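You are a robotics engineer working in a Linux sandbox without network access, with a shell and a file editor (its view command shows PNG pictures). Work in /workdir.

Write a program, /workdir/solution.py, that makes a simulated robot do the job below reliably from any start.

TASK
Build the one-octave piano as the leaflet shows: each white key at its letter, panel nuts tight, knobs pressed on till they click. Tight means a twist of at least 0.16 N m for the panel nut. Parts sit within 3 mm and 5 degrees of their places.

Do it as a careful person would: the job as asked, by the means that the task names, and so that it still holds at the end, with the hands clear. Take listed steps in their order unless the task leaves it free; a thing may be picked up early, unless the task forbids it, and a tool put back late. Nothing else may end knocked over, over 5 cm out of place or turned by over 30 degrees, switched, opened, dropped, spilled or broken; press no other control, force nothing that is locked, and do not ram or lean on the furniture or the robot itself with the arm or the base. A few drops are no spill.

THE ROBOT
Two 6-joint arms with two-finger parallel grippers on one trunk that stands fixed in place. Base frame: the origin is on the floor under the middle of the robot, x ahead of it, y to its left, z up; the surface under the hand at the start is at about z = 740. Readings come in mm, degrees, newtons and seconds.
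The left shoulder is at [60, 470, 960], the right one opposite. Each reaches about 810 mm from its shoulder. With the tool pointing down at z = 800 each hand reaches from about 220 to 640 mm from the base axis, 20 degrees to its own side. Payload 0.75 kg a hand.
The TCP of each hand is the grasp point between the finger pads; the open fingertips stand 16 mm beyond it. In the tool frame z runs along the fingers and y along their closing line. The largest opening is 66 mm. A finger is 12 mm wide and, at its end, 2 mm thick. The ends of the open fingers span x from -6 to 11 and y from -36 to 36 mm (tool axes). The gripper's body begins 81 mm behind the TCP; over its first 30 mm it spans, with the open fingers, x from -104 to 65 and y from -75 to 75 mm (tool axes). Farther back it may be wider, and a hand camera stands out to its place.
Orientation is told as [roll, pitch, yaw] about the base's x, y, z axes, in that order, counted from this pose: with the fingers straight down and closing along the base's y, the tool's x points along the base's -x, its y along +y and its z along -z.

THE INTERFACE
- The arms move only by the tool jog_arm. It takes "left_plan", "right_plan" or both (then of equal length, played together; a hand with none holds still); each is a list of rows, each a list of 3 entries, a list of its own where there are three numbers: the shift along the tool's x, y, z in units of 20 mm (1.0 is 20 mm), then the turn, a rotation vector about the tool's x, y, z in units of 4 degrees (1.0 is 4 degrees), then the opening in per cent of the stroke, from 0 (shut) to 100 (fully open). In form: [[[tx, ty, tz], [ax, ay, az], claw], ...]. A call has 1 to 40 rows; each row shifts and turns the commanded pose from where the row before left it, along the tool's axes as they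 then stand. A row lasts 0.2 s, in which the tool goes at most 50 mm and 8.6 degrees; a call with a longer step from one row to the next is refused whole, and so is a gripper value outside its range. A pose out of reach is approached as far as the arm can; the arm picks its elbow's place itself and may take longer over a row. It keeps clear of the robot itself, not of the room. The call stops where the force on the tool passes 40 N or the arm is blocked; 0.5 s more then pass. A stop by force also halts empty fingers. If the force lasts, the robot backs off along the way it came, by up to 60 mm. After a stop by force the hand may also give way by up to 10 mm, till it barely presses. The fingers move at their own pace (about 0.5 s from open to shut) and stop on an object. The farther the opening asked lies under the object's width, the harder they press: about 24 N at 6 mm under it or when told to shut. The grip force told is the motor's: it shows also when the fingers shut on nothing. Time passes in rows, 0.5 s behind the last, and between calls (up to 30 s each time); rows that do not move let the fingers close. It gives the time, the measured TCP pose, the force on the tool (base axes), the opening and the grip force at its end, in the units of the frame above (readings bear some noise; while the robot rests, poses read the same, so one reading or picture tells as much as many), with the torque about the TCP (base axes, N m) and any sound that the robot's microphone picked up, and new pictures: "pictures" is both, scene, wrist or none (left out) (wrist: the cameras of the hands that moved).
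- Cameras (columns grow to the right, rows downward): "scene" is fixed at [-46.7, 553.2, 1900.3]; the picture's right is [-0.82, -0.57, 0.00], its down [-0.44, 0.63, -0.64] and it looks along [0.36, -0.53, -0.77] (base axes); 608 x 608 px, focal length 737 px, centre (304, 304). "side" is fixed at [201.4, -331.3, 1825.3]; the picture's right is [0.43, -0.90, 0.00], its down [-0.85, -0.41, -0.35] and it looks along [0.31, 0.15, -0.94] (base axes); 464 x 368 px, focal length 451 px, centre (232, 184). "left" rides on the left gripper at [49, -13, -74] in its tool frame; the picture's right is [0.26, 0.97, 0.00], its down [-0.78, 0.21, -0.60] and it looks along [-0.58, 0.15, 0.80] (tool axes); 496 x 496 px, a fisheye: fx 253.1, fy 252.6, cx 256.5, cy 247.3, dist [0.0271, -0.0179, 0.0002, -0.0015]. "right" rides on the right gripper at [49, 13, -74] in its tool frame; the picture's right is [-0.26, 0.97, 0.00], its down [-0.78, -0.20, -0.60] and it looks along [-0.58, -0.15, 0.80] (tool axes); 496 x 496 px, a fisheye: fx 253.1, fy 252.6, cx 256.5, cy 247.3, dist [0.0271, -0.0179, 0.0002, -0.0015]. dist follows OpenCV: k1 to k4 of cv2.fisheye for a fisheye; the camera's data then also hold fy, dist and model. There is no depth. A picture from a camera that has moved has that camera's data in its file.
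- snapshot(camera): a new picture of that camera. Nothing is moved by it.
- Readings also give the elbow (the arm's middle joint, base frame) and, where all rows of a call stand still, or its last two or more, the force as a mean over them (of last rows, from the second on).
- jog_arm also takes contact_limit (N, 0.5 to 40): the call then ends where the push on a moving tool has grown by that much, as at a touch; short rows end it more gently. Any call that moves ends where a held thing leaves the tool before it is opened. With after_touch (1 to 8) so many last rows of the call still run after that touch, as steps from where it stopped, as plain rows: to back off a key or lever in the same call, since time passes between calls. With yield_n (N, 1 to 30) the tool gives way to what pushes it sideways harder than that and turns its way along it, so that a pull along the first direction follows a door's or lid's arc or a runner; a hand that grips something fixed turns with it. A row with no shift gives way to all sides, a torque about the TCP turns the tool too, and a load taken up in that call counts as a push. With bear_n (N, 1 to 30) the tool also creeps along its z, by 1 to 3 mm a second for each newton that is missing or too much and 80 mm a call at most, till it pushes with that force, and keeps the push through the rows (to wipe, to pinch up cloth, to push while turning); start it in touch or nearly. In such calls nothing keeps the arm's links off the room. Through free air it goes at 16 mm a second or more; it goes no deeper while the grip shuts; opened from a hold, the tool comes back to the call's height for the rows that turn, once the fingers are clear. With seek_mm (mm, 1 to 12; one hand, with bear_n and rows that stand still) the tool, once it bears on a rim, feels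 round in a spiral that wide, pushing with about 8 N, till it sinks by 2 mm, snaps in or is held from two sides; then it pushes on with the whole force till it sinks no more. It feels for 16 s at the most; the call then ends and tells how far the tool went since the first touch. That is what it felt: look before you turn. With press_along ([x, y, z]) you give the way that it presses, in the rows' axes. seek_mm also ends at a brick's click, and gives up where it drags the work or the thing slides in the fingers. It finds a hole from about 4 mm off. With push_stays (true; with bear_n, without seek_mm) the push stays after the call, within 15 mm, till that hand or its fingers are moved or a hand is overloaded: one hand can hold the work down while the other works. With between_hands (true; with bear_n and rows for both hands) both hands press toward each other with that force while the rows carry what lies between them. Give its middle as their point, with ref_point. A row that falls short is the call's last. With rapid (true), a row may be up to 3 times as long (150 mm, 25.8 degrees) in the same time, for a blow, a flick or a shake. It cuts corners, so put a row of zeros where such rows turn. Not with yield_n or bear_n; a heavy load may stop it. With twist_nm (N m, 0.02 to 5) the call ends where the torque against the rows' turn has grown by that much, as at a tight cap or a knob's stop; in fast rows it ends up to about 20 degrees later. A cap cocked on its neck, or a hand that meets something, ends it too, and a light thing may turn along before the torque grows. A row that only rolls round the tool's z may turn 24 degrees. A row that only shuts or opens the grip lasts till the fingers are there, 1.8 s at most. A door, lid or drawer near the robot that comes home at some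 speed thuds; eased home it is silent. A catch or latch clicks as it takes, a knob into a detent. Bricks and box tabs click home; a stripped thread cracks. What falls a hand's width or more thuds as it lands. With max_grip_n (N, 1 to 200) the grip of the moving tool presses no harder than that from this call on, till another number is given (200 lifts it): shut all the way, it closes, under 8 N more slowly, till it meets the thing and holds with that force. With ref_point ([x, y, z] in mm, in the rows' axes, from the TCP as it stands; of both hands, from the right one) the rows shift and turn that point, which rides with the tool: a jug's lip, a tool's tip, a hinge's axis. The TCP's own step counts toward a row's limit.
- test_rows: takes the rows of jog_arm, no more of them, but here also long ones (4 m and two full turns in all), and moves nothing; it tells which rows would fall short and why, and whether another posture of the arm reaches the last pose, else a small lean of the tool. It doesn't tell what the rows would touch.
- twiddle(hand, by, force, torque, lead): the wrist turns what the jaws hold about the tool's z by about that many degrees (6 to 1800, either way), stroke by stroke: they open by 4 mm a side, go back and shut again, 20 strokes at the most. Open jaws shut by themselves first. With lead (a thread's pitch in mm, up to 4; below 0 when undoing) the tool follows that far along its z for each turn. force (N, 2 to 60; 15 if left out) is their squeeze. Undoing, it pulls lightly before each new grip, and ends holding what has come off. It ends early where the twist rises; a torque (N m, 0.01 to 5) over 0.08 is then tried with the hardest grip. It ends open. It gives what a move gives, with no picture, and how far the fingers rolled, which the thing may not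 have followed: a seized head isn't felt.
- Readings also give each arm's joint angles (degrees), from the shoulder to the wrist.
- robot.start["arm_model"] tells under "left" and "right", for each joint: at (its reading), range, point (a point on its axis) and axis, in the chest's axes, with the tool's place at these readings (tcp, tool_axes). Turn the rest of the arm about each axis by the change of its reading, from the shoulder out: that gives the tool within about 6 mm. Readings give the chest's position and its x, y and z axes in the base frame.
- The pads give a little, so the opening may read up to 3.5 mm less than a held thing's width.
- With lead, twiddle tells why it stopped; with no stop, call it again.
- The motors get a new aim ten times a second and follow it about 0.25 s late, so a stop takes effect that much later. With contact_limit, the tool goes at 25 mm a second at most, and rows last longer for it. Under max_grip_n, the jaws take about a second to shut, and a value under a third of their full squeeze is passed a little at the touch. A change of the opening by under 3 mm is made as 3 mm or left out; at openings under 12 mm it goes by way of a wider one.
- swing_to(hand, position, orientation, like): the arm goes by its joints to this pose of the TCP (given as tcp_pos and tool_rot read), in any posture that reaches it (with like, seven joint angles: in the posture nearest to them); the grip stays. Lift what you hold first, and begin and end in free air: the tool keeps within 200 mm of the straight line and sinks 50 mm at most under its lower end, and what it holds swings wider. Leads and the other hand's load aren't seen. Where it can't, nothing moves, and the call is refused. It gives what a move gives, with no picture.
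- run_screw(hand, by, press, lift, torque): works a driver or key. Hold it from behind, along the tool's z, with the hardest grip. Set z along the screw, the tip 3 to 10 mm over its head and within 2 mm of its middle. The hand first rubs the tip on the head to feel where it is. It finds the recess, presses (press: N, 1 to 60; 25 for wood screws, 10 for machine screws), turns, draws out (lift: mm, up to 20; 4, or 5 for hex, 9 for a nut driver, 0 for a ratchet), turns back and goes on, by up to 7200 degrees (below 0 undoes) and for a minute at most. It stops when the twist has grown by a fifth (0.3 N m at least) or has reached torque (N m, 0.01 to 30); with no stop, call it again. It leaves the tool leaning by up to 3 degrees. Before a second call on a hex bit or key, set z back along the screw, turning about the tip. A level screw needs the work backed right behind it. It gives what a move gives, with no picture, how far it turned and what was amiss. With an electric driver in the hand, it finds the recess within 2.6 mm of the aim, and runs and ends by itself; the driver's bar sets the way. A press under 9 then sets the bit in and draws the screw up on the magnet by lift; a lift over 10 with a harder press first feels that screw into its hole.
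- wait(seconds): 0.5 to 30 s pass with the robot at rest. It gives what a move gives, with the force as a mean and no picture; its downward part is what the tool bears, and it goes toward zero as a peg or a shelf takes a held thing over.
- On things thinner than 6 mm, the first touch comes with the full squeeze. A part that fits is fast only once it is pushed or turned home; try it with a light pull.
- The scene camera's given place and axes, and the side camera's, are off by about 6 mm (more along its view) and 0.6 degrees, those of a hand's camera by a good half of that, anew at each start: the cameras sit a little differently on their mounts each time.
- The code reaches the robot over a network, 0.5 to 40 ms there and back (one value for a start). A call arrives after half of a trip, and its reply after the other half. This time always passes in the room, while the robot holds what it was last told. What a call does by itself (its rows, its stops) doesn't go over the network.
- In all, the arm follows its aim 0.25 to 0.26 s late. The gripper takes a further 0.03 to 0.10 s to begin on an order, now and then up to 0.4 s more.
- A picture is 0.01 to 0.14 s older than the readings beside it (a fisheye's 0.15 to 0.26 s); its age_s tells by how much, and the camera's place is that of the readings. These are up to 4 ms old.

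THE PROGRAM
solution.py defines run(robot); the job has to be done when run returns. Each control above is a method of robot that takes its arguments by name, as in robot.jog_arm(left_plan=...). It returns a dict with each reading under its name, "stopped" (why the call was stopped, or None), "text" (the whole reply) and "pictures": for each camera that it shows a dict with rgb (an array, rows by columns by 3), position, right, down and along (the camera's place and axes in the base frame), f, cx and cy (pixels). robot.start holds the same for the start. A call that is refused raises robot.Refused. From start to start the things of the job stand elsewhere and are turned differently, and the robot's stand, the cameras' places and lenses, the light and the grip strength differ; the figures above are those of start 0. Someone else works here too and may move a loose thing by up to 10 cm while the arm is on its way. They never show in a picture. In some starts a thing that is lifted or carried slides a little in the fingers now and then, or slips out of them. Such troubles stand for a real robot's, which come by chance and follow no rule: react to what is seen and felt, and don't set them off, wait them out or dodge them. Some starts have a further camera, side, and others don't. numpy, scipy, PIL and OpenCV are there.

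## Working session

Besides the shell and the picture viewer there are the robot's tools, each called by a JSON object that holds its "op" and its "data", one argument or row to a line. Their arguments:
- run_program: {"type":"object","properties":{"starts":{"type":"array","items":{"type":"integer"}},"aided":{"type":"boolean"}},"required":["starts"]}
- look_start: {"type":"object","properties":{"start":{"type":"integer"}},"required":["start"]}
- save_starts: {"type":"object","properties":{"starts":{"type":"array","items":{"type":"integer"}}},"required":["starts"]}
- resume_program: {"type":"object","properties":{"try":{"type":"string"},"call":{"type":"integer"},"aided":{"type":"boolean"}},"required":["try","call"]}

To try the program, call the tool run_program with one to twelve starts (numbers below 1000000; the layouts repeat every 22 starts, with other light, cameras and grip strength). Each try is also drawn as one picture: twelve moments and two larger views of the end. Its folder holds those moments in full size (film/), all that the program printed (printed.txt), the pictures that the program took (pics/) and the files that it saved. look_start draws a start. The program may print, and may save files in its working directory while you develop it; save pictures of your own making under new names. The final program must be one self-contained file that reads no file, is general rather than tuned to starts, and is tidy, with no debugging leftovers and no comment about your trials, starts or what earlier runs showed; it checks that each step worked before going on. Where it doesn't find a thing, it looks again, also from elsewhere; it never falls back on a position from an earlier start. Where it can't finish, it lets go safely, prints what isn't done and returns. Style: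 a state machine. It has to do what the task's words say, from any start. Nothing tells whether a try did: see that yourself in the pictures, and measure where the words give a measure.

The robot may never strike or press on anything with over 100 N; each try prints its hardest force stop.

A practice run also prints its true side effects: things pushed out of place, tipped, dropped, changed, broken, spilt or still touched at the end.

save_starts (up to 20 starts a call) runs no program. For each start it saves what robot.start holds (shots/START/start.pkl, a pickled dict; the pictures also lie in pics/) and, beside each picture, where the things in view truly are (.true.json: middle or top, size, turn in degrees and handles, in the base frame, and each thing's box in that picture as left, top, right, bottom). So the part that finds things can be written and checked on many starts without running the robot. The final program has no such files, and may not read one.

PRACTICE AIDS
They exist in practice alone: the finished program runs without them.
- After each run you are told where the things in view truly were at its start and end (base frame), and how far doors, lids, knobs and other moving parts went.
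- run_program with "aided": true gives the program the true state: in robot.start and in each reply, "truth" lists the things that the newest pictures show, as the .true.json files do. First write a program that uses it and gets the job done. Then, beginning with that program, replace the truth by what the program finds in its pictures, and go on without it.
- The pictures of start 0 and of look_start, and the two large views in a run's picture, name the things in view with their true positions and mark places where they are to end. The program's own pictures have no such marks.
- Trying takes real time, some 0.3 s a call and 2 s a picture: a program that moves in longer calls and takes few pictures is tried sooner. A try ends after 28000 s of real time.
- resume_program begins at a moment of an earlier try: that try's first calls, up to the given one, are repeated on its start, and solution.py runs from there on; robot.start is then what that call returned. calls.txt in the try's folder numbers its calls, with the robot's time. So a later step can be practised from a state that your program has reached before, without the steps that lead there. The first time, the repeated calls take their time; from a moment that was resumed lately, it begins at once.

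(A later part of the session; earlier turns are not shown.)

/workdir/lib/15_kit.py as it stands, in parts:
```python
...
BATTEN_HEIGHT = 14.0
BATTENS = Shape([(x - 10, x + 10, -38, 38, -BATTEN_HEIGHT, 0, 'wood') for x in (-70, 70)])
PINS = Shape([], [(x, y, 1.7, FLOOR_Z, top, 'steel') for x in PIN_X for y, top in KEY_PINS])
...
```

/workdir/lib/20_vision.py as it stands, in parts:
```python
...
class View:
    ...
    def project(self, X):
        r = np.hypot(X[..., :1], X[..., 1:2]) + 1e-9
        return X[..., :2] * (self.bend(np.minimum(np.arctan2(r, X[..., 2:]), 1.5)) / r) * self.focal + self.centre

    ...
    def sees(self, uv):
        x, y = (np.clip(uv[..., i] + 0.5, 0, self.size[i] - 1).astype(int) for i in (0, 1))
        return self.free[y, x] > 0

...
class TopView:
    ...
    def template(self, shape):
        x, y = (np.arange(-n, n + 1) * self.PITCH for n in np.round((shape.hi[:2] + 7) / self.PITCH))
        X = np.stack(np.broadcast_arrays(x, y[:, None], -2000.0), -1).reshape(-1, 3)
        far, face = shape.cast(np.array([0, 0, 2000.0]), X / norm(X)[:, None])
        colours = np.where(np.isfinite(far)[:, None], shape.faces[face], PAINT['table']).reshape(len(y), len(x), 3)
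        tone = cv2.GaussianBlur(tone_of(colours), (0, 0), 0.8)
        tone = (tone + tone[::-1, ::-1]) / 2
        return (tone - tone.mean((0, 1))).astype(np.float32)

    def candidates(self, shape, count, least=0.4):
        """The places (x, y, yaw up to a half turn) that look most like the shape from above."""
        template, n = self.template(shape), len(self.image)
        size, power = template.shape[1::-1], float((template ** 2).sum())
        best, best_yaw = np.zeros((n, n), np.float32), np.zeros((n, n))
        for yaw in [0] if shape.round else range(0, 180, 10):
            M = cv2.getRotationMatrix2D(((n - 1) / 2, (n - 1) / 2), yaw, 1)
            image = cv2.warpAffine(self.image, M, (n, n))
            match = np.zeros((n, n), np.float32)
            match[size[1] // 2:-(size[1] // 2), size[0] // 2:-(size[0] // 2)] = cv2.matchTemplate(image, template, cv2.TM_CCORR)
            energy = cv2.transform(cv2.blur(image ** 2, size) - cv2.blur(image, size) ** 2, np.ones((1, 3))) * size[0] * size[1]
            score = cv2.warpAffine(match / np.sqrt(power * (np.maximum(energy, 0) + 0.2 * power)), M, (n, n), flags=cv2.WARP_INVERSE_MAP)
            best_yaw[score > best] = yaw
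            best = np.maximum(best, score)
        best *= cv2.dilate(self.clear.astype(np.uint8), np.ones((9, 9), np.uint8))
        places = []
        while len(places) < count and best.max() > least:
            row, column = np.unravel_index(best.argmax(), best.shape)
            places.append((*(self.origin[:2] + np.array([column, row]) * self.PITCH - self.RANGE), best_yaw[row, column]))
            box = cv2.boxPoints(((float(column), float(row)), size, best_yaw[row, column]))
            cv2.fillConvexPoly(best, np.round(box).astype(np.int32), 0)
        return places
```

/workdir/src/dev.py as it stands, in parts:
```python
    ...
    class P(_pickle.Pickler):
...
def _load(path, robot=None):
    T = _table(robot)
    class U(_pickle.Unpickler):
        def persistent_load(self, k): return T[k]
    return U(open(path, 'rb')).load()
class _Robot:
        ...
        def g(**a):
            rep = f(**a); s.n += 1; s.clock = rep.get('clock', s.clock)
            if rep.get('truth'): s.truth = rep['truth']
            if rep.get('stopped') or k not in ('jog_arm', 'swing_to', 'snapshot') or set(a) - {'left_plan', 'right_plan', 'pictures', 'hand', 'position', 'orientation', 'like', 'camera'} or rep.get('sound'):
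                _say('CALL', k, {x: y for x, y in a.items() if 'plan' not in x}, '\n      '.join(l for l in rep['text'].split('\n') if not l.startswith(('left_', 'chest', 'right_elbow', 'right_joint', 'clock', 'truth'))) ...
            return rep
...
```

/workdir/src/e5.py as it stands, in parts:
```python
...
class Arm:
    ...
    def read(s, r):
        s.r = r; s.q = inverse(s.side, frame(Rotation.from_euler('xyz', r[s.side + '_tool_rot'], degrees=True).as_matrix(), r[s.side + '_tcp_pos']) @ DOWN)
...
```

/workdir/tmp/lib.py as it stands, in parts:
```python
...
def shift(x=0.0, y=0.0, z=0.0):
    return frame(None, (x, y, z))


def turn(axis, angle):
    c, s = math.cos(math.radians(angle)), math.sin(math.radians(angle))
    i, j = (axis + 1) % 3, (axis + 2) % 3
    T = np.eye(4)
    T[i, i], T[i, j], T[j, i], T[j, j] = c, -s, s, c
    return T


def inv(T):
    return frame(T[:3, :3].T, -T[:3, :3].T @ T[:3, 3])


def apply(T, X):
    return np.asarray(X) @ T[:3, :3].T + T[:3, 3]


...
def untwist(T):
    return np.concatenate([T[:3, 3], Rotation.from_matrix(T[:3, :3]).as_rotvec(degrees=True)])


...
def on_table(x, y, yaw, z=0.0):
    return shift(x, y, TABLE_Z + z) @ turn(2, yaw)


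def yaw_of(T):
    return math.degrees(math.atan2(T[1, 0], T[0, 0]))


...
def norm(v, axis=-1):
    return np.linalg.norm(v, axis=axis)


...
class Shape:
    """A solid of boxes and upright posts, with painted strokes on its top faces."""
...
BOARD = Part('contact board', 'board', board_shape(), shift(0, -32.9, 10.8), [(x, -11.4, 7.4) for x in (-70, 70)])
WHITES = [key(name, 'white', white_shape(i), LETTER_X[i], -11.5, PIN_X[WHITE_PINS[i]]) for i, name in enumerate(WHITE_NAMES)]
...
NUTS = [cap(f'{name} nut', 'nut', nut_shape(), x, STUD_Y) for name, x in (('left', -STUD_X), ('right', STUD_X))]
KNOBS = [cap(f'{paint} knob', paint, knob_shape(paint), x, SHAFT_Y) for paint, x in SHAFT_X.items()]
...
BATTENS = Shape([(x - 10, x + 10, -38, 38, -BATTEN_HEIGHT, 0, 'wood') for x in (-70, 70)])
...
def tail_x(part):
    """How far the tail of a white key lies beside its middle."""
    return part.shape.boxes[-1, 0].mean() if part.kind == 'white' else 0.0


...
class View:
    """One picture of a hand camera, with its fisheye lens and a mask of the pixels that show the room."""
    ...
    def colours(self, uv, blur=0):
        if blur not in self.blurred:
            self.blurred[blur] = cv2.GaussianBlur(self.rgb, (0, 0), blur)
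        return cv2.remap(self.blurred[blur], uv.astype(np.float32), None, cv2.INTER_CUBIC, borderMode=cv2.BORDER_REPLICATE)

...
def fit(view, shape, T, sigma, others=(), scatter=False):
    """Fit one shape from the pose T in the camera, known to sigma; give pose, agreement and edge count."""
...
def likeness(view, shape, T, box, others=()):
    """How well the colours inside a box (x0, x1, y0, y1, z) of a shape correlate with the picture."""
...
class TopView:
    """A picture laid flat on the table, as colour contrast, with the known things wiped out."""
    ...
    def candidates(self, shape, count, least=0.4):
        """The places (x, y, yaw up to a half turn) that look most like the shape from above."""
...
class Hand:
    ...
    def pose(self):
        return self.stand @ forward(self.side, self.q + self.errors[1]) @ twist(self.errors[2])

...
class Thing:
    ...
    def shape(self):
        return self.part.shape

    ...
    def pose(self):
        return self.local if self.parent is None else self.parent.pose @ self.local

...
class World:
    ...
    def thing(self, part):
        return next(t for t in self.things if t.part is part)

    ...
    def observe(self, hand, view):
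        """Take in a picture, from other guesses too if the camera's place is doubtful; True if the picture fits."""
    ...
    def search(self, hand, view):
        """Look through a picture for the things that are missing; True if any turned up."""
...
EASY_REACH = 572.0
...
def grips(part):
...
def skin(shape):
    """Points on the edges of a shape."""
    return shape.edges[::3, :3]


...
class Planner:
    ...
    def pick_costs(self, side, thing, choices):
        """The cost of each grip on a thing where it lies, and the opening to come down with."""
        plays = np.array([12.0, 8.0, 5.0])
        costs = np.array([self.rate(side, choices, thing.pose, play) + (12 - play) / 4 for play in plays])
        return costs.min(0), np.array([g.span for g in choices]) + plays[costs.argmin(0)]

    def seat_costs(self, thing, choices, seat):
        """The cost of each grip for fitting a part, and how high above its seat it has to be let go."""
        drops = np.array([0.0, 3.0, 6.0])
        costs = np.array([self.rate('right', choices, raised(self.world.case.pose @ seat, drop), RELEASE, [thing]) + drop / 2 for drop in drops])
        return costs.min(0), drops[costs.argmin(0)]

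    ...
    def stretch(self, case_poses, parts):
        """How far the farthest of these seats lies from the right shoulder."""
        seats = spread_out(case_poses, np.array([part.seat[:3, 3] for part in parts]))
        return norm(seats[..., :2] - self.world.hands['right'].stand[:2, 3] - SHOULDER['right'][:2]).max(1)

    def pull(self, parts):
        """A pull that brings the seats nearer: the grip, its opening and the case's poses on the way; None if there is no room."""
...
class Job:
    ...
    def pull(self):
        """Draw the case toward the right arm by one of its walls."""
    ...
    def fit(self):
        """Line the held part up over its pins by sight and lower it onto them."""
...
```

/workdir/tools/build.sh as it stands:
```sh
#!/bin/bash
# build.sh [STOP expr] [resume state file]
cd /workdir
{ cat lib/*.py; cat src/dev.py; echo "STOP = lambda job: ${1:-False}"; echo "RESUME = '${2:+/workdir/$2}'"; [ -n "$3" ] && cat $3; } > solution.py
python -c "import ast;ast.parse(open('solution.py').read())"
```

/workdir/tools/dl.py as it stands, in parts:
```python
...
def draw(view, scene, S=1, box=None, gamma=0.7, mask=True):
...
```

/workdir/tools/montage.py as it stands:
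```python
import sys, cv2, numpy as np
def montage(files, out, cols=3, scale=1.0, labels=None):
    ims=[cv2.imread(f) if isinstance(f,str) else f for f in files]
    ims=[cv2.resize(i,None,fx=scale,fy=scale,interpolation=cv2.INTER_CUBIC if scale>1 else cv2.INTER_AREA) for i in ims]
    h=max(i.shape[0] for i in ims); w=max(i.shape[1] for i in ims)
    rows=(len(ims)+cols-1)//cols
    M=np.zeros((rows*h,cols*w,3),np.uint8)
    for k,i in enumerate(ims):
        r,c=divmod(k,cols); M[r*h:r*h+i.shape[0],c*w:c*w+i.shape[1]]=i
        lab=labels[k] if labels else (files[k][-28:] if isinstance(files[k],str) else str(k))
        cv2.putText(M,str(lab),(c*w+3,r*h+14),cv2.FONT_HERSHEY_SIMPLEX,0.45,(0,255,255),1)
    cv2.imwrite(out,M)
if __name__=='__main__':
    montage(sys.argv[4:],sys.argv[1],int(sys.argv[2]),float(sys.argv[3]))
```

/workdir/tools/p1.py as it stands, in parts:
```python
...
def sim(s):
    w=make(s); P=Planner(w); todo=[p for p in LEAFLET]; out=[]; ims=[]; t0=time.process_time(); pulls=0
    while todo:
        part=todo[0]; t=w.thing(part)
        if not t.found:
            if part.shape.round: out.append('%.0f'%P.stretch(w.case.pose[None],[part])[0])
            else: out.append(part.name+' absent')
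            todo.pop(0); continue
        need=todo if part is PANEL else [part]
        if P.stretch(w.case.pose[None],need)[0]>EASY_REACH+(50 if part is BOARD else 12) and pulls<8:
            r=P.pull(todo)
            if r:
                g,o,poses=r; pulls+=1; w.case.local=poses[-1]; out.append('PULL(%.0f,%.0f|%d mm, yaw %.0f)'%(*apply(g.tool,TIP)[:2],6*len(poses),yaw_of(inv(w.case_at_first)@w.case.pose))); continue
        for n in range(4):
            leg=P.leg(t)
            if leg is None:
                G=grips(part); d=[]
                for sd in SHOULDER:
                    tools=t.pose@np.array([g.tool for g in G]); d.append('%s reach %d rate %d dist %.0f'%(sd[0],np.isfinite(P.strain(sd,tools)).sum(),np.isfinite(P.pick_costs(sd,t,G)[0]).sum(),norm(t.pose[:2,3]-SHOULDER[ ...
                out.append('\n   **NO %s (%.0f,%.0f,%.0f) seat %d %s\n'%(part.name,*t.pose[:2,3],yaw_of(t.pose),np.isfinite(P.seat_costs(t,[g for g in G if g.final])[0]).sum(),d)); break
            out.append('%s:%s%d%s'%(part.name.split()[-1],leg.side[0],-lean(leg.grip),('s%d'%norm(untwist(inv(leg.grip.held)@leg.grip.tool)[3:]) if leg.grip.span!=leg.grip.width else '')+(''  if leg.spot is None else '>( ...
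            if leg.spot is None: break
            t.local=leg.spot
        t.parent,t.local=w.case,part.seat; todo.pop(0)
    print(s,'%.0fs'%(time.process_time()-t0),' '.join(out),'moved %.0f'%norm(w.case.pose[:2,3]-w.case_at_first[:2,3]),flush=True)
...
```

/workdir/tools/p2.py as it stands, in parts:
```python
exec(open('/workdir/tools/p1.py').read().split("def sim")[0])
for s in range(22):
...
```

View /workdir/runs/018_start7/film.png

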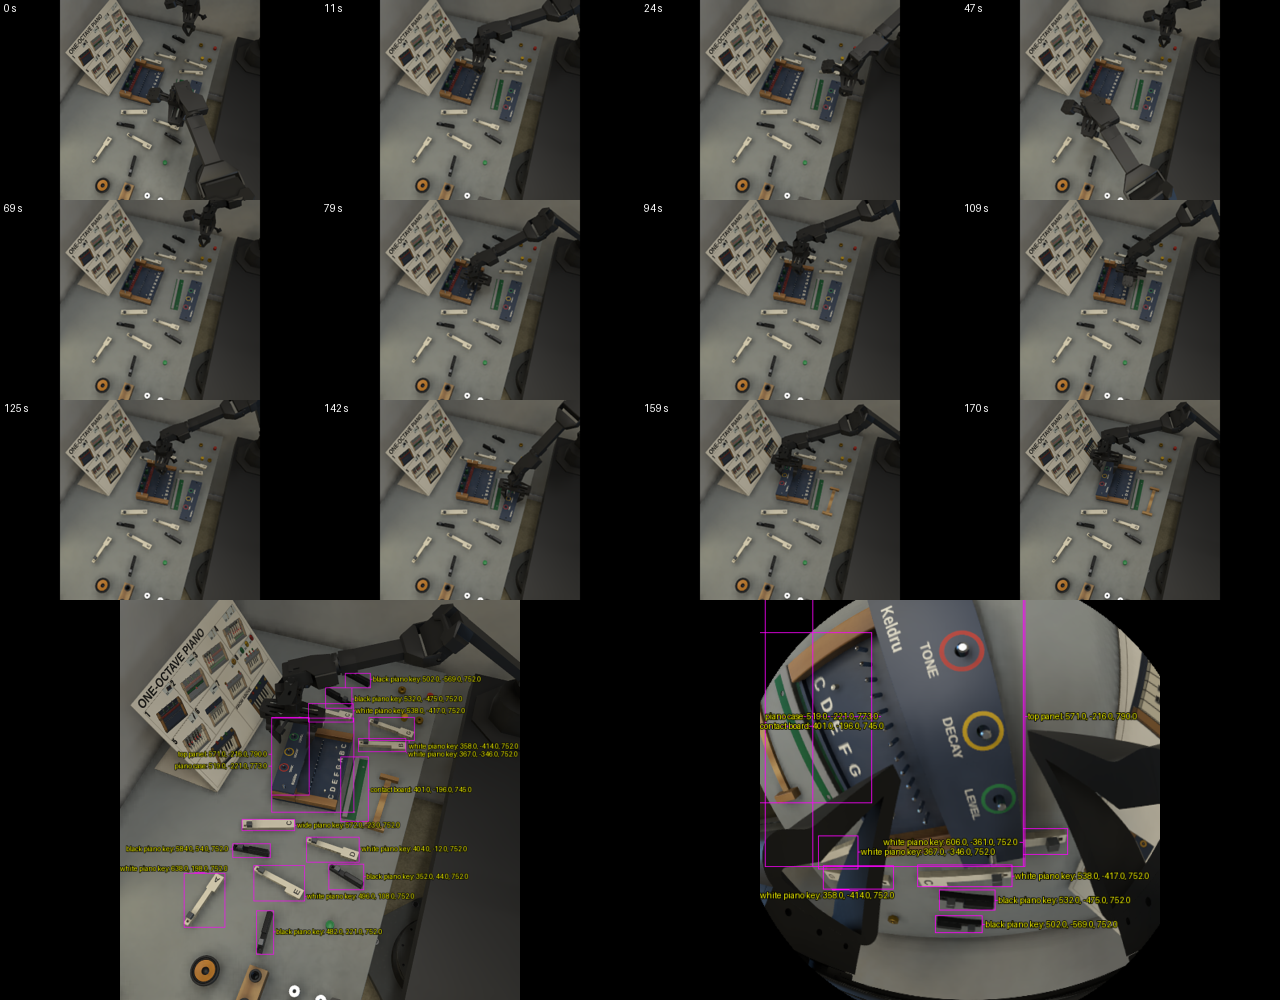

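```bash
cd /workdir; cat > tools/dj.py <<'EOF'
exec(open('/workdir/tools/dl.py').read())
exec(open('/workdir/src/dev.py').read().split('class _Robot')[0])
def job(path): return _load(glob.glob('/workdir/runs/'+path+'*')[0],None)[0]
def lastjob(run): return _load(sorted(glob.glob(f'/workdir/runs/{run}/state/*'),key=os.path.getmtime)[-1],None)[0]
def look(run,name):
    w,hand,data,free,focus=_load(glob.glob(f'/workdir/runs/{run}/look/*{name}*')[0],None); v=View(data); v.free=np.unpackbits(free)[:v.free.size].reshape(v.free.shape); return w,hand,v,focus
EOF
cat > tmp/t.py <<'EOF'
exec(open('/workdir/tools/dj.py').read())
for run in ('018_start7','018_start1'):
    J=lastjob(run); P=J.planner; w=J.world
    for part in NUTS+KNOBS:
        t=w.thing(part); fin=[g for g in grips(part) if g.final]
        print(part.name,t.pose[:3,3],len(fin),P.seat_costs(t,fin,part.seat)[0],P.pick_costs('right',t,fin)[0], P.stretch(w.case.pose[None],[part]))
J=lastjob('018_start17'); print([(t.part.name,t.pose[:2,3] if t.found else None) for t in J.world.things])
EOF
python tmp/t.py; sed -n '1,15p' runs/018_start17/log.txt | cut -c1-190
```

```text
left nut [ 345.22 -569.35  740.  ] 12 [inf inf inf inf inf inf inf inf inf inf inf inf] [2.77 0.23 0.23 0.23 0.23 0.24 0.24 0.24 0.24 0.24 0.24  inf] [620.57]
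right nut [ 276.29 -466.62  740.  ] 12 [0.28 0.28 0.29  inf 2.88 0.28 0.28 0.28 0.28 0.28 0.28 0.28] [ inf 0.84 0.83 0.83 0.83 0.84 0.85 0.86 0.87 0.87 0.87 0.86] [544.99]
red knob [ 260.97 -566.94  740.  ] 12 [inf inf inf inf inf inf inf inf inf inf inf inf] [1.4  0.73 0.73 0.73 0.74 0.75 0.76 0.77 0.77 0.77 0.76  inf] [608.31]
yellow knob [ 318.89 -467.83  740.01] 12 [2.58 2.6  2.63 2.67  inf 2.74 2.74 2.72 2.69 2.65 2.61 2.59] [ inf 0.78 0.44 0.44 0.44 0.45 0.45 0.46 0.46 0.47 0.46 0.47] [588.99]
green knob [365.76 160.2  740.01] 12 [0.76 0.76 0.77 2.    inf 0.78 0.78 0.78 0.77 0.77 0.76 0.76] [inf inf inf inf inf inf inf inf inf inf inf inf] [573.41]
left nut [ 356.31 -503.4   740.  ] 12 [inf inf inf inf inf inf inf inf inf inf inf inf] [ inf 0.35 0.35 0.34 0.34 0.33 0.33 0.33 0.33 0.33 0.33 1.08] [621.68]
right nut [ 292.31 -477.34  740.  ] 12 [0.19 0.19 0.24  inf 2.99 0.23 0.19 0.19 0.19 0.19 0.19 0.19] [ inf 0.9  0.91 0.9  0.89 0.88 0.86 0.85 0.85 0.85 0.87 0.88] [530.45]
red knob [ 363.78 -614.31  740.  ] 12 [inf inf inf inf inf inf inf inf inf inf inf inf] [inf inf inf inf inf inf inf inf inf 0.2 inf inf] [605.09]
yellow knob [ 412.1  -485.31  740.02] 12 [1.8  1.8  1.76 1.69  inf 1.57 1.54 1.55 2.   1.64 5.12 1.77] [ inf 0.48 0.16 0.16 0.16 0.15 0.15 0.15 0.15 0.15 0.15 0.72] [582.25]
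green knob [394.16 147.12 740.01] 12 [0.5  0.5  0.49 1.91  inf 0.47 0.46 0.95 3.75 0.48 3.77 0.5 ] [inf inf inf inf inf inf inf inf inf inf inf inf] [562.96]
[('case', array([ 605.07, -127.13])), ('contact board', None), ('key G', array([ 395.78, -376.97])), ('key F', array([ 577.25, -320.46])), ('key B', array([ 402.14, -306.54])), ('key C', array([ 570.29, -377.22])), ('key D', array([430.18,  40.66])), ('key E', array([593.67, 156.19])), ('key A', array([688.96, 262.14])), ('wide key C', array([626.36,  33.42])), ('black key 1', array([441.17,  91.24])), ('black key 2', array([ 513.1 , -551.82])), ('black key 3', array([ 581.14, -431.38])), ('black key 4', array([638.06,  80.86])), ('black key 5', array([451.94, 182.  ])), ('top panel', array([ 343.59, -129.56])), ('left nut', array([ 332.59, -447.94])), ('right nut', array([ 381.67, -473.13])), ('red knob', array([ 362.59, -538.78])), ('yellow knob', array([ 488.06, -430.66])), ('green knob', array([473.56, 261.07]))]
[0 0s] SURVEY top panel 
[10 24s] look 0010_001 r 2.9s jump 5.2 case 0.68/300  +case +key G +key F +key B +key D +black key 1 poor: 
[10 24s] look 0010_002 r 2.3s jump 6.3 case 0.69/369  +left nut +right nut +yellow knob poor: 
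[10 24s] look 0010_003 r 1.7s jump 5.3 case 0.65/226  +key C +black key 2 +black key 3 +red knob poor: 
[10 24s] look 0010_004 r 1.2s jump 2.9 case 0.79/86  poor: 
[10 24s] look 0010_005 r 1.3s jump 2.0 case 0.00/0  poor: 
[10 24s] look 0010_006 r 1.1s jump 0.7 case 0.79/46  poor: 
[10 24s] look 0010_007 r 1.8s jump 0.7 case 0.62/283  +top panel poor: 
[17 56s] look 0017_008 l 1.5s jump 4.4 case 0.63/120  +green knob poor: 
[17 56s] look 0017_009 l 1.5s jump 4.1 case 0.57/232  +key E +black key 4 +black key 5 poor: 
[17 56s] look 0017_010 l 1.4s jump 4.2 case 0.63/187  +key A +wide key C poor: 
[17 56s] look 0017_011 l 0.3s jump 2.6 case 0.77/24  poor: 
[17 56s] look 0017_012 l 0.3s jump 1.2 case 0.00/0  poor: 
[17 56s] look 0017_013 l 0.4s jump 0.4 case 0.59/150  poor: 
[17 56s] FIND top panel 
```

```bash
cd /workdir; cat > tmp/t.py <<'EOF'
exec(open('/workdir/tools/dj.py').read())
def dbg(run,name,part,xy):
    w,hand,v,_=look(run,name); w.observe(hand,v)
    top=TopView(v,hand.camera,w.others(hand),10); C=top.candidates(part.shape,4,0.2); print(name,np.round(C))
    for x,y,yaw in C:
        if math.hypot(x-xy[0],y-xy[1])<40:
            camera,others=hand.camera,w.others(hand)
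            for half in (0,180):
                start=inv(camera)@on_table(x,y,yaw)@turn(2,half)@shift(-.7*tail_x(part))
                T,a,e=fit(v,part.shape,start,(5,7,.5,.2,.2,5),others,scatter=True); lo,hi=part.shape.lo-4,part.shape.hi+4
                print('   ',half,(camera@T)[:3,3],yaw_of(camera@T),a,e,likeness(v,part.shape,T,(lo[0],hi[0],lo[1],hi[1],min(hi[2]-4,12)),others),0.5*part.shape.radius*200/norm(T[:3,3]))
    return draw(v,w.others(hand))
ims=[dbg('018_start17',n,BOARD,(455,-136)) for n in ('0010_001','0010_007','0035_028')]
ims+=[dbg('012_start4',n,WHITES[0],(548,-359)) for n in ('0010_002','0010_003','0010_004')]
montage(ims,'tmp/a.png',3)
EOF
python tmp/t.py
```

```text
Traceback (most recent call last):
  File "/workdir/tmp/t.py", line 13, in <module>
    ims=[dbg('018_start17',n,BOARD,(455,-136)) for n in ('0010_001','0010_007','0035_028')]
         ~~~^^^^^^^^^^^^^^^^^^^^^^^^^^^^^^^^^^
  File "/workdir/tmp/t.py", line 3, in dbg
    w,hand,v,_=look(run,name); w.observe(hand,v)
                               ~~~~~~~~~^^^^^^^^
  File "/workdir/tmp/lib.py", line 904, in observe
    quality, doubtful = self.refine(hand, view, guess)
                        ~~~~~~~~~~~^^^^^^^^^^^^^^^^^^^
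  File "/workdir/tmp/lib.py", line 924, in refine
    variance = np.einsum('tij,tij->ti', H @ self.P, H) * [[1] * 3 + [math.radians(t.shape.radius) ** 2] * 3 for t in things]
                                        ~~^~~~~~~~
ValueError: matmul: Input operand 1 has a mismatch in its core dimension 0, with gufunc signature (n?,k),(k,m?)->(n?,m?) (size 162 is different from 0)
```

View /workdir/tmp/a.png

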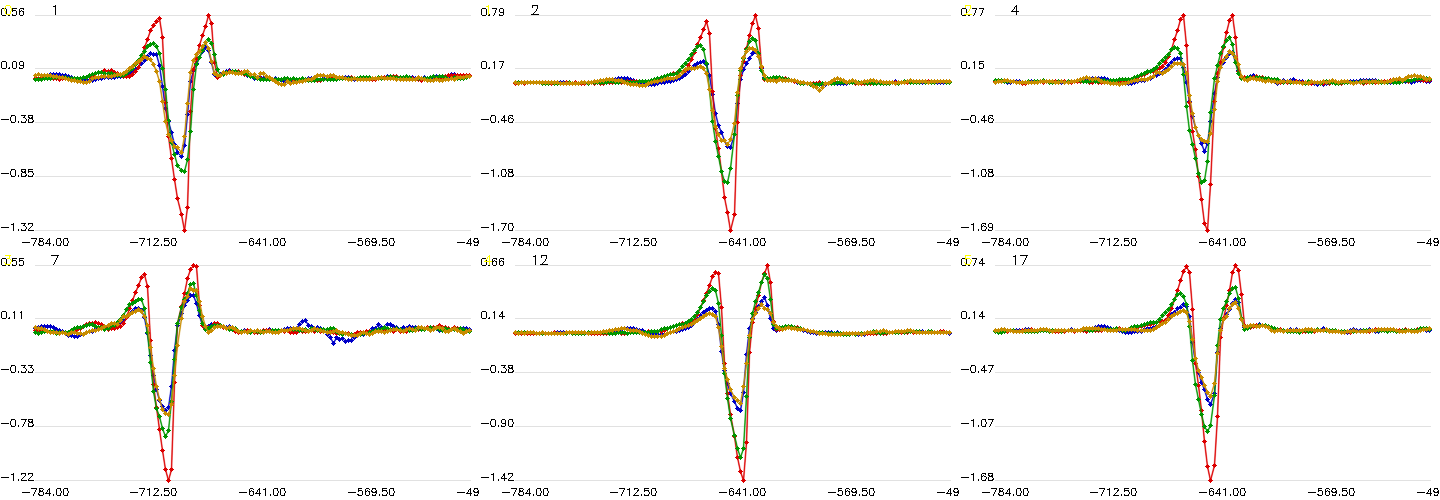

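```bash
cd /workdir; sed -i 's/w,hand,v,_=look(run,name); w.observe(hand,v)/w,hand,v,_=look(run,name); w.look(hand,v)/' tmp/t.py; python tmp/t.py
```

```text
0010_001 [[ 462. -135.   90.]]
    0 [ 451.67 -138.66  740.01] 95.25764238538656 0.9402484010201388 116.94616551280339 0.9254242148324756 32.27537612714699
    180 [ 464.17 -137.11  740.07] -84.83075032174611 0.41343096737676704 72.3598348917846 0.0 31.689976229819553
0010_007 [[ 460. -148.  100.]]
    0 [ 451.45 -140.44  739.92] 96.2273699380302 0.9557422716570716 115.00518494496708 0.9373548574239826 27.33087697676785
    180 [ 461.02 -140.88  739.97] -83.73968759572433 0.4419074887024905 69.7516367456347 0.2325117882261121 26.857661262363187
0035_028 [[ 470. -184.  100.]]
0010_002 [[ 515. -370.  100.]
 [ 611.   26.  100.]
 [ 707. -148.  160.]
 [ 757. -102.  160.]]
    0 [ 509.39 -359.57  739.95] 91.83134602849023 0.3983068515363909 75.06256692649424 0.6065783158462709 20.39028163901743
    180 [ 515.65 -368.85  739.98] -88.03984117629791 0.46557712997403533 68.10146046519165 0.4926013379480191 19.99567151170934
0010_003 [[ 512. -368.  100.]
 [ 706. -414.    0.]
 [ 462. -134.  170.]
 [ 776. -442.  120.]]
    0 [ 509.8  -365.26  740.  ] 99.32267381643108 0.16143662983186402 84.46514243355887 0.3435794689706905 24.721305615241224
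    180 [ 526.   -368.01  740.03] -87.62534362057221 0.4495461252253352 87.52901955577413 0.6277483587779058 24.472815769432287
0010_004 [[ 512. -364.  100.]
 [ 736. -438.   90.]
 [ 816. -404.  170.]
 [ 588. -356.   90.]]
    0 [ 510.31 -359.37  740.  ] 92.22557224757304 0.39928925070755616 93.35693569590076 0.5038603427322663 22.418445508877976
    180 [ 514.96 -368.65  740.  ] -87.85582591815638 0.39893940196732636 93.63363509614362 0.41480107119058546 22.663447646985666
```

View /workdir/tmp/a.png

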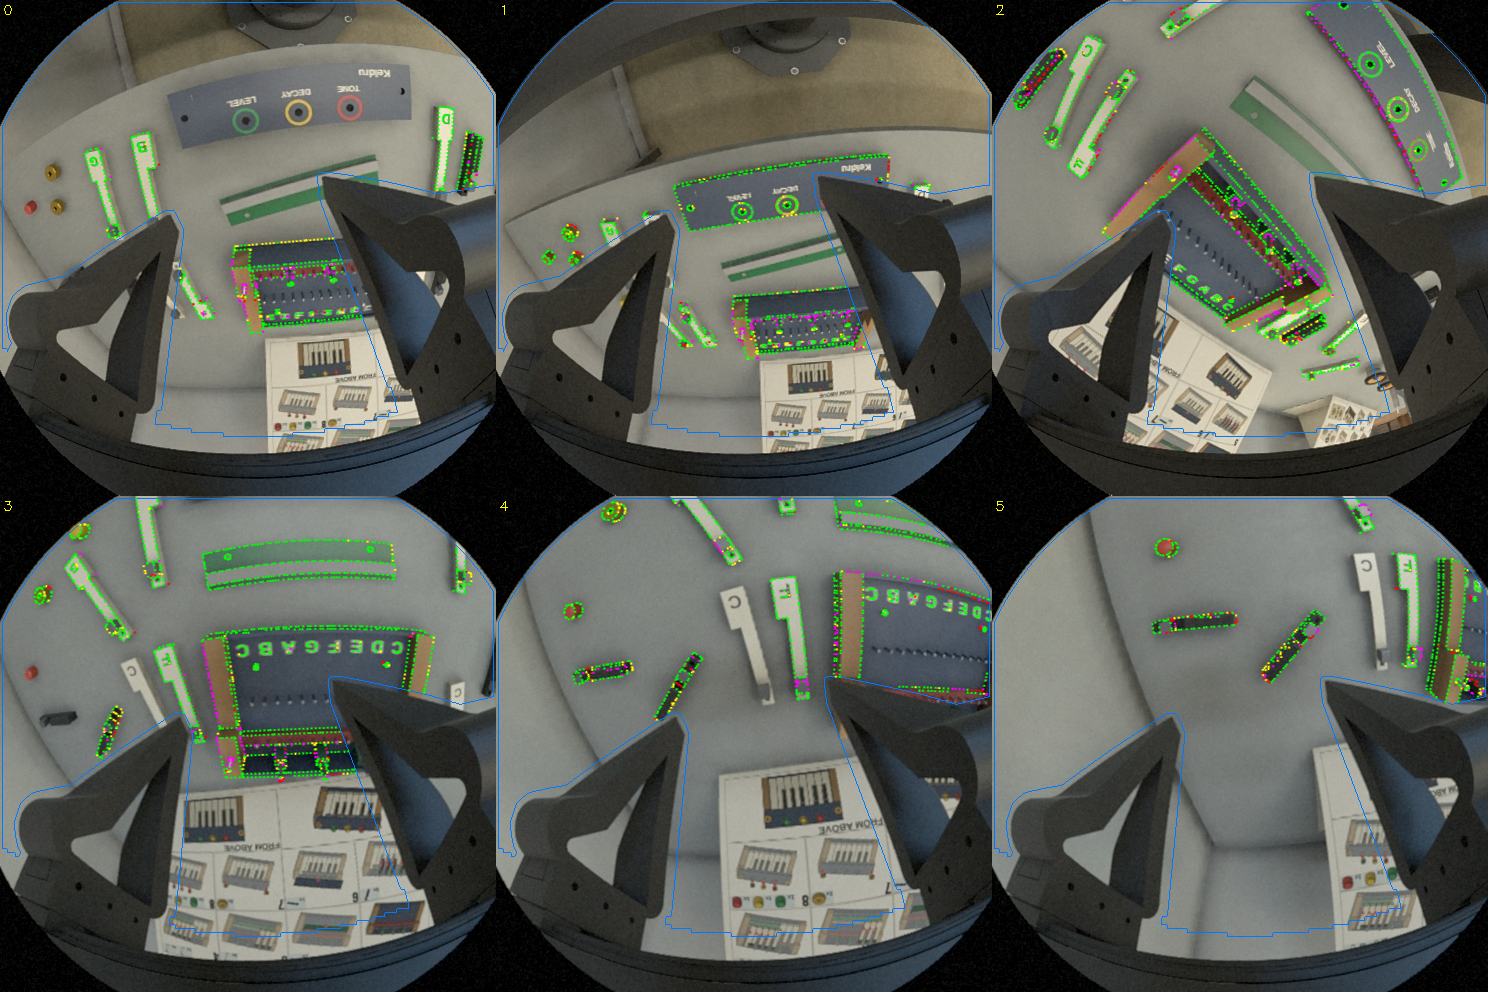

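```bash
cd /workdir; cat > tools/det.py <<'EOF'
exec(open('/workdir/tools/dj.py').read())
from collections import defaultdict
stat=defaultdict(lambda:[0,0,0]); t0=time.time(); bad=[]
for run in sys.argv[1:]:
    fs=sorted(glob.glob(f'/workdir/runs/{run}/look/*'))[:13]
    final=job(f'{run}/state/0017_FIND').world
    for f in fs[1::2]:
        w,hand,v,_=look(run,os.path.basename(f)[:8]); w.look(hand,v)
        known=[(t,t.pose,t.part) for t in w.things[1:] if t.found]
        vis=[]
        for t,T,p in known:
            X=apply(inv(hand.camera)@T,skin(t.shape))
            if v.sees(v.project(X)).mean()>.9 and (hand.camera[2,3]-745)/norm(X.mean(0))>.6 and norm(X.mean(0))>0: vis.append((t,T,p))
        for t,T,p in vis: t.found=False
        w.search(hand,v)
        for t,T,p in vis:
            got=[u for u in w.things if u.found and u.part.kind==p.kind and norm(untwist(inv(T@shift(tail_x(p)))@u.pose@shift(tail_x(u.part)))*(1,1,1,1,1,0 if p.shape.round else .5))<6]
            stat[p.kind][0]+=1; stat[p.kind][1]+=bool(got)
            if not got: bad.append((run,os.path.basename(f)[:8],p.name))
print(dict(stat),'%.0f s'%(time.time()-t0)); print(bad)
EOF
python tools/det.py 018_start17 018_start7 018_start1 012_start4 012_start0 > tmp/det_old.txt 2>&1 &
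sleep 2
python - <<'EOF'
s=open('/workdir/lib/20_vision.py').read()
old=s[s.index("        tone = (tone + tone[::-1, ::-1]) / 2\n"):s.index("        best *= cv2.dilate(self.clear")]
new='''        return (tone - tone.mean((0, 1))).astype(np.float32)

    def candidates(self, shape, count, least=0.4):
        """The places (x, y, yaw) that look most like the shape from above."""
        template, n = self.template(shape), len(self.image)
        size, power = template.shape[1::-1], float((template ** 2).sum())
        best, best_yaw = np.zeros((n, n), np.float32), np.zeros((n, n))
        for yaw in [0] if shape.round else range(0, 180, 10):
            M = cv2.getRotationMatrix2D(((n - 1) / 2, (n - 1) / 2), yaw, 1)
            image = cv2.warpAffine(self.image, M, (n, n))
            energy = cv2.transform(cv2.blur(image ** 2, size) - cv2.blur(image, size) ** 2, np.ones((1, 3))) * size[0] * size[1]
            for half, pattern in ((0, template), (180, template[::-1, ::-1].copy())):
                match = np.zeros((n, n), np.float32)
                match[size[1] // 2:-(size[1] // 2), size[0] // 2:-(size[0] // 2)] = cv2.matchTemplate(image, pattern, cv2.TM_CCORR)
                score = cv2.warpAffine(match / np.sqrt(power * (np.maximum(energy, 0) + 0.2 * power)), M, (n, n), flags=cv2.WARP_INVERSE_MAP)
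                best_yaw[score > best] = yaw + half
                best = np.maximum(best, score)
'''
s=s.replace(old,new)
open('/workdir/lib/20_vision.py','w').write(s)
EOF
python tools/det.py 018_start17 018_start7 018_start1 012_start4 012_start0; wait; cat tmp/det_old.txt
```

```text
{'board': [7, 5, 0], 'white': [53, 44, 0], 'nut': [11, 11, 0], 'yellow': [8, 8, 0], 'black': [34, 29, 0], 'green': [11, 11, 0], 'red': [4, 4, 0], 'panel': [1, 1, 0]} 132 s
[('018_start17', '0010_006', 'key F'), ('018_start17', '0010_006', 'key C'), ('018_start7', '0010_006', 'key C'), ('018_start7', '0010_006', 'black key 2'), ('018_start7', '0017_008', 'contact board'), ('018_start7', '0017_008', 'black key 1'), ('018_start7', '0017_010', 'key E'), ('018_start7', '0017_010', 'black key 5'), ('018_start1', '0010_006', 'key F'), ('012_start4', '0010_006', 'key F'), ('012_start4', '0017_008', 'contact board'), ('012_start4', '0017_008', 'black key 1'), ('012_start0', '0010_006', 'key C'), ('012_start0', '0017_008', 'wide key C'), ('012_start0', '0017_010', 'wide key C'), ('012_start0', '0017_010', 'black key 5')]
{'white': [49, 35, 0], 'nut': [11, 11, 0], 'yellow': [8, 8, 0], 'black': [35, 28, 0], 'green': [11, 11, 0], 'board': [5, 0, 0], 'red': [4, 4, 0]} 88 s
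[('018_start17', '0010_006', 'key F'), ('018_start17', '0010_006', 'key C'), ('018_start17', '0017_012', 'key E'), ('018_start7', '0010_002', 'contact board'), ('018_start7', '0010_004', 'key C'), ('018_start7', '0010_004', 'black key 2'), ('018_start7', '0010_006', 'key C'), ('018_start7', '0010_006', 'black key 2'), ('018_start7', '0017_008', 'contact board'), ('018_start7', '0017_008', 'black key 1'), ('018_start7', '0017_010', 'key E'), ('018_start7', '0017_010', 'black key 5'), ('018_start1', '0010_002', 'contact board'), ('018_start1', '0010_004', 'key C'), ('018_start1', '0010_004', 'key F'), ('018_start1', '0010_006', 'key F'), ('018_start1', '0010_006', 'black key 1'), ('012_start4', '0010_002', 'contact board'), ('012_start4', '0010_006', 'key F'), ('012_start4', '0017_008', 'contact board'), ('012_start4', '0017_008', 'black key 1'), ('012_start0', '0010_004', 'key C'), ('012_start0', '0010_006', 'key C'), ('012_start0', '0017_008', 'wide key C'), ('012_start0', '0017_010', 'wide key C'), ('012_start0', '0017_010', 'black key 5')]
```

```bash
cd /workdir; cat > tmp/t.py <<'EOF'
exec(open('/workdir/tools/dj.py').read())
def ortho(v,cam,T,box,z,k=3):
    x=np.arange(box[0],box[1],1/k); y=np.arange(box[3],box[2],-1/k)
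    X=apply(inv(cam)@T,np.stack(np.broadcast_arrays(x,y[:,None],z),-1)); im=v.colours(v.project(X))
    im=(255*(np.clip(im[:,:,::-1],0,255)/255)**.7).astype(np.uint8).copy()
    for gx in range(int(box[0]//20*20),box[1],20):
        for gy in range(int(box[2]//20*20),box[3],20): cv2.circle(im,(int((gx-box[0])*k),int((box[3]-gy)*k)),2 if gx or gy else 4,(0,0,255),-1)
    return im
ims=[]
for run,names in (('018_start7',('0050_019','0069_023')),('018_start1',('0039_017','0058_021'))):
    for n in names:
        w,hand,v,_=look(run,n); w.look(hand,v); ims.append(ortho(v,hand.camera,w.fixtures[BATTENS],(-120,120,-60,60),0))
montage(ims,'tmp/a.png',2)
EOF
python tmp/t.py
```

```text
(no output)
```

View /workdir/tmp/a.png

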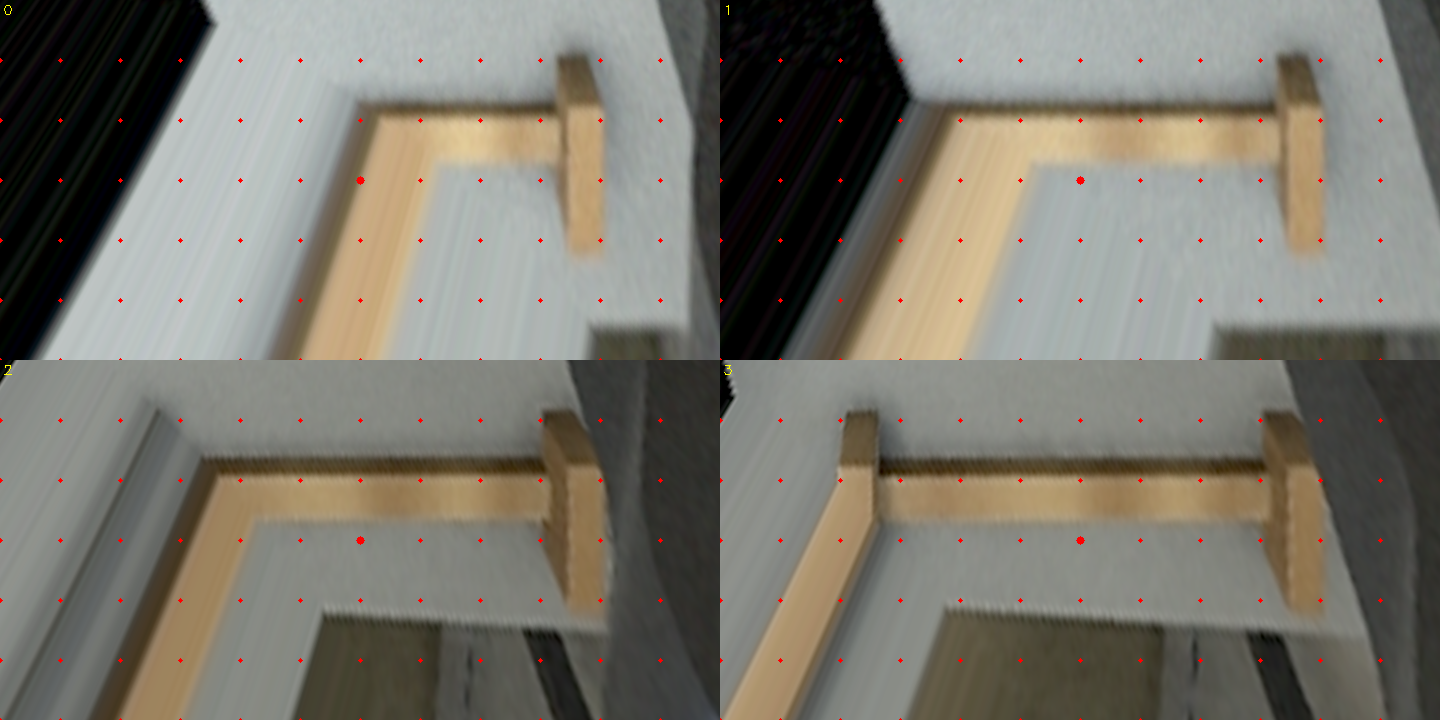

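```bash
cd /workdir; python - <<'EOF'
s=open('lib/15_kit.py').read()
s=s.replace("""BATTENS = Shape([(x - 10, x + 10, -38, 38, -BATTEN_HEIGHT, 0, 'wood') for x in (-70, 70)])""",
"""BATTENS = Shape([(x - 6, x + 6, -25, 25, -BATTEN_HEIGHT, 0, 'wood') for x in (-75, 75)] + [(-69, 69, -8, 8, -BATTEN_HEIGHT, -9, 'wood')])""")
open('lib/15_kit.py','w').write(s)
s=open('tools/p1.py').read()
s=s.replace("""            if part.shape.round: out.append('%.0f'%P.stretch(w.case.pose[None],[part])[0])""",
"""            if part.shape.round:
                while P.stretch(w.case.pose[None],[part])[0]>EASY_REACH+12 and (r:=P.pull(todo)): w.case.local=r[2][-1]; out.append('PULL')
                t.local=part.seat; out.append('%.0f/%.1f'%(P.stretch(w.case.pose[None],[part])[0],P.seat_costs(t,[g for g in grips(part) if g.final],part.seat)[0].min()))""")
s=s.replace("P.seat_costs(t,[g for g in G if g.final])","P.seat_costs(t,[g for g in G if g.final],part.seat)")
open('tools/p1.py','w').write(s)
EOF
(timeout 560 python tools/p1.py 0 1 2 3 4 5 6 7 8 9 10 > tmp/p1a.txt 2>&1 &  timeout 560 python tools/p1.py 11 12 13 14 15 16 17 18 19 20 21 > tmp/p1b.txt 2>&1; wait); cat tmp/p1a.txt tmp/p1b.txt | sed -E 's/ [A-G1-5]:[rl]-?[0-9]+(s[0-9]+)?(>\([-0-9,]+\))?//g'
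```

```text
0 13s board:r-15 PULL(25,-80|102 mm, yaw 1) PULL(108,33|132 mm, yaw -8) panel:r0 572/0.6 466/0.1 551/0.2 525/0.1 502/0.1 moved 188
1 12s board:r0 PULL(-25,-80|90 mm, yaw 11) panel:r0 569/0.5 483/0.1 553/0.3 531/0.2 514/0.1 moved 79
2 13s board:r0 PULL(-70,-80|126 mm, yaw 16) PULL(108,33|54 mm, yaw 7) panel:r0 569/0.5 490/0.1 555/0.3 535/0.2 519/0.1 moved 131
3 15s PULL(25,-80|42 mm, yaw 2) board:r-10 PULL(-25,-80|102 mm, yaw 6) PULL(108,33|138 mm, yaw -4) panel:r0 572/0.6 477/0.1 553/0.3 530/0.2 510/0.1 moved 199
4 14s board:r-10 PULL(25,-80|132 mm, yaw -3) PULL(108,33|54 mm, yaw -6) panel:r0 572/0.6 435/0.1 542/0.2 509/0.1 479/0.1 moved 146
5 20s PULL(-25,-80|54 mm, yaw 7) board:r-10 PULL(25,-80|78 mm, yaw 1) PULL(108,33|168 mm, yaw -7) panel:r0 572/0.6 463/0.1 550/0.2 523/0.1 500/0.1 moved 213
6 14s PULL(108,-25|48 mm, yaw 0) board:r-15 PULL(-25,-80|126 mm, yaw 9) PULL(108,33|150 mm, yaw 1) panel:r0 572/0.6 516/0.1 565/0.4 549/0.2 538/0.2 moved 233
7 12s board:r0 PULL(25,-80|138 mm, yaw -7) PULL(108,33|30 mm, yaw -9) panel:r0 571/0.6 447/0.1 544/0.2 514/0.1 487/0.1 moved 141
8 14s board:r0 PULL(25,-80|102 mm, yaw -3) PULL(108,33|60 mm, yaw -6) panel:r0 571/0.6 444/0.1 544/0.2 513/0.1 485/0.1 moved 122
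9 12s board:r0 PULL(-108,-68|120 mm, yaw 22) panel:r0 572/0.6 543/0.2 572/0.6 563/0.4 558/0.3 moved 74
10 16s PULL(-25,-80|48 mm, yaw 6) board:r-10 PULL(25,-80|84 mm, yaw 1) PULL(108,33|156 mm, yaw -10) panel:r0 570/0.6 474/0.1 551/0.3 527/0.1 507/0.1 moved 215
11 13s PULL(25,-80|30 mm, yaw 1) board:r-10 PULL(-70,-80|102 mm, yaw 14) PULL(108,33|138 mm, yaw -6) panel:r0 572/0.6 485/0.1 556/0.3 534/0.2 516/0.1 moved 188
12 20s PULL(25,79|36 mm, yaw 4) board:r0>(440,-150) board:r-25 PULL(25,79|102 mm, yaw 12) panel:r0 439/0.1 534/0.2 442/0.1 463/0.1 488/0.1 moved 129
13 13s board:r0 PULL(-70,-80|108 mm, yaw 14) PULL(108,33|60 mm, yaw 4) panel:r5 571/0.6 487/0.1 556/0.3 535/0.2 517/0.1 moved 119
14 13s board:r5 PULL(-25,-80|132 mm, yaw 4) PULL(108,33|72 mm, yaw 1) panel:r0 572/0.6 489/0.1 557/0.3 536/0.2 519/0.1 moved 130
15 13s board:r-15 PULL(-25,-80|126 mm, yaw 12) PULL(108,33|168 mm, yaw 5) panel:r0 574/0.7 509/0.1 564/0.4 547/0.2 534/0.2 moved 201
16 11s board:r0 PULL(-25,-80|126 mm, yaw 13) panel:r0 573/0.7 464/0.1 551/0.2 524/0.1 501/0.1 moved 116
17 16s PULL(25,79|84 mm, yaw 13) board:r-15 PULL(-25,79|108 mm, yaw 3) panel:r0 417/0.1 558/0.3 436/0.1 469/0.1 504/0.1 moved 139
18 19s PULL(-25,79|30 mm, yaw 4) board:r-15 PULL(25,79|72 mm, yaw 11) PULL(108,33|66 mm, yaw 14) panel:r0 443/0.1 529/0.2 443/0.1 462/0.1 485/0.1 moved 119
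19 12s board:r-15 PULL(-25,-80|120 mm, yaw 11) PULL(108,33|114 mm, yaw -2) panel:r0 572/0.6 458/0.1 548/0.2 520/0.1 496/0.1 moved 175
20 14s board:r-10 PULL(25,-80|120 mm, yaw 0) PULL(108,33|48 mm, yaw -5) panel:r0 571/0.6 449/0.1 545/0.2 516/0.1 489/0.1 moved 146
21 11s board:r-10 PULL(25,-80|114 mm, yaw -6) PULL(108,33|78 mm, yaw -11) panel:r0 572/0.6 459/0.1 549/0.2 521/0.1 497/0.1 moved 141
```

```bash
cd /workdir; ls runs/018_start7/state | tail -4; tail -3 runs/018_start7/calls.txt | cut -c1-200; cat > src/x_nut.py <<'EOF'
def PREPARE(job):
    job.todo = [NUTS[1], KNOBS[1], KNOBS[2]]
EOF
tools/build.sh "job.state in (State.SCREW, State.PRESS)" runs/018_start7/state/0069_CHOOSE.pkl src/x_nut.py
```

```text
0049_FIT.pkl
0067_CHECK.pkl
0069_CHOOSE.pkl
0069_FINISH.pkl
67 167.4 s jog_arm
68 168.5 s jog_arm
69 170.2 s jog_arm
```

{"op": "resume_program", "data": {
  "try": "018_start7",
  "call": 69,
  "aided": true
}}

```text
start 7: the program ran to its end; ended at 195 s after 12 calls; force stops 0; side effects: oct nut0 is still touched; picture: runs/019_start7/film.png
truly, at the start (base frame, mm): piano case middle [591.0, -201.0, 773.0], turned -90.0 degrees; contact board middle [401.0, -196.0, 745.0], turned -84.0 degrees; white piano key middle [538.0, -417.0, 752.0], turned -91.0 degrees; white piano key middle [404.0, -12.0, 752.0], turned -92.0 degrees; white piano key middle [496.0, 108.0, 752.0], turned -100.0 degrees; white piano key middle [606.0, -361.0, 752.0], turned -93.0 degrees; white piano key middle [358.0, -414.0, 752.0], turned -96.0 degrees; white piano key middle [638.0, 198.0, 752.0], turned -10.0 degrees; white piano key middle [367.0, -346.0, 752.0], turned -74.0 degrees; wide piano key middle [572.0, -23.0, 752.0], turned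 -71.0 degrees; black piano key middle [584.0, 54.0, 752.0], turned -83.0 degrees; black piano key middle [352.0, 44.0, 752.0], turned -105.0 degrees; black piano key middle [532.0, -475.0, 752.0], turned 72.0 degrees; black piano key middle [482.0, 221.0, 752.0], turned 6.0 degrees; black piano key middle [502.0, -569.0, 752.0], turned -109.0 degrees; top panel middle [322.0, -174.0, 758.0], turned -90.0 degrees
truly, at the end (base frame, mm): piano case middle [519.0, -221.0, 773.0], turned -85.0 degrees; contact board middle [401.0, -196.0, 745.0], turned -84.0 degrees; white piano key middle [538.0, -417.0, 752.0], turned -91.0 degrees; white piano key middle [404.0, -12.0, 752.0], turned -92.0 degrees; white piano key middle [496.0, 108.0, 752.0], turned -100.0 degrees; white piano key middle [606.0, -361.0, 752.0], turned -93.0 degrees; white piano key middle [358.0, -414.0, 752.0], turned -96.0 degrees; white piano key middle [638.0, 198.0, 752.0], turned -10.0 degrees; white piano key middle [367.0, -346.0, 752.0], turned -74.0 degrees; wide piano key middle [572.0, -23.0, 752.0], turned -71.0 degrees; black piano key middle [584.0, 54.0, 752.0], turned -83.0 degrees; black piano key middle [352.0, 44.0, 752.0], turned -105.0 degrees; black piano key middle [532.0, -475.0, 752.0], turned 72.0 degrees; black piano key middle [482.0, 221.0, 752.0], turned 6.0 degrees; black piano key middle [502.0, -569.0, 752.0], turned -109.0 degrees; top panel middle [571.0, -216.0, 790.0], turned -85.0 degrees
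```

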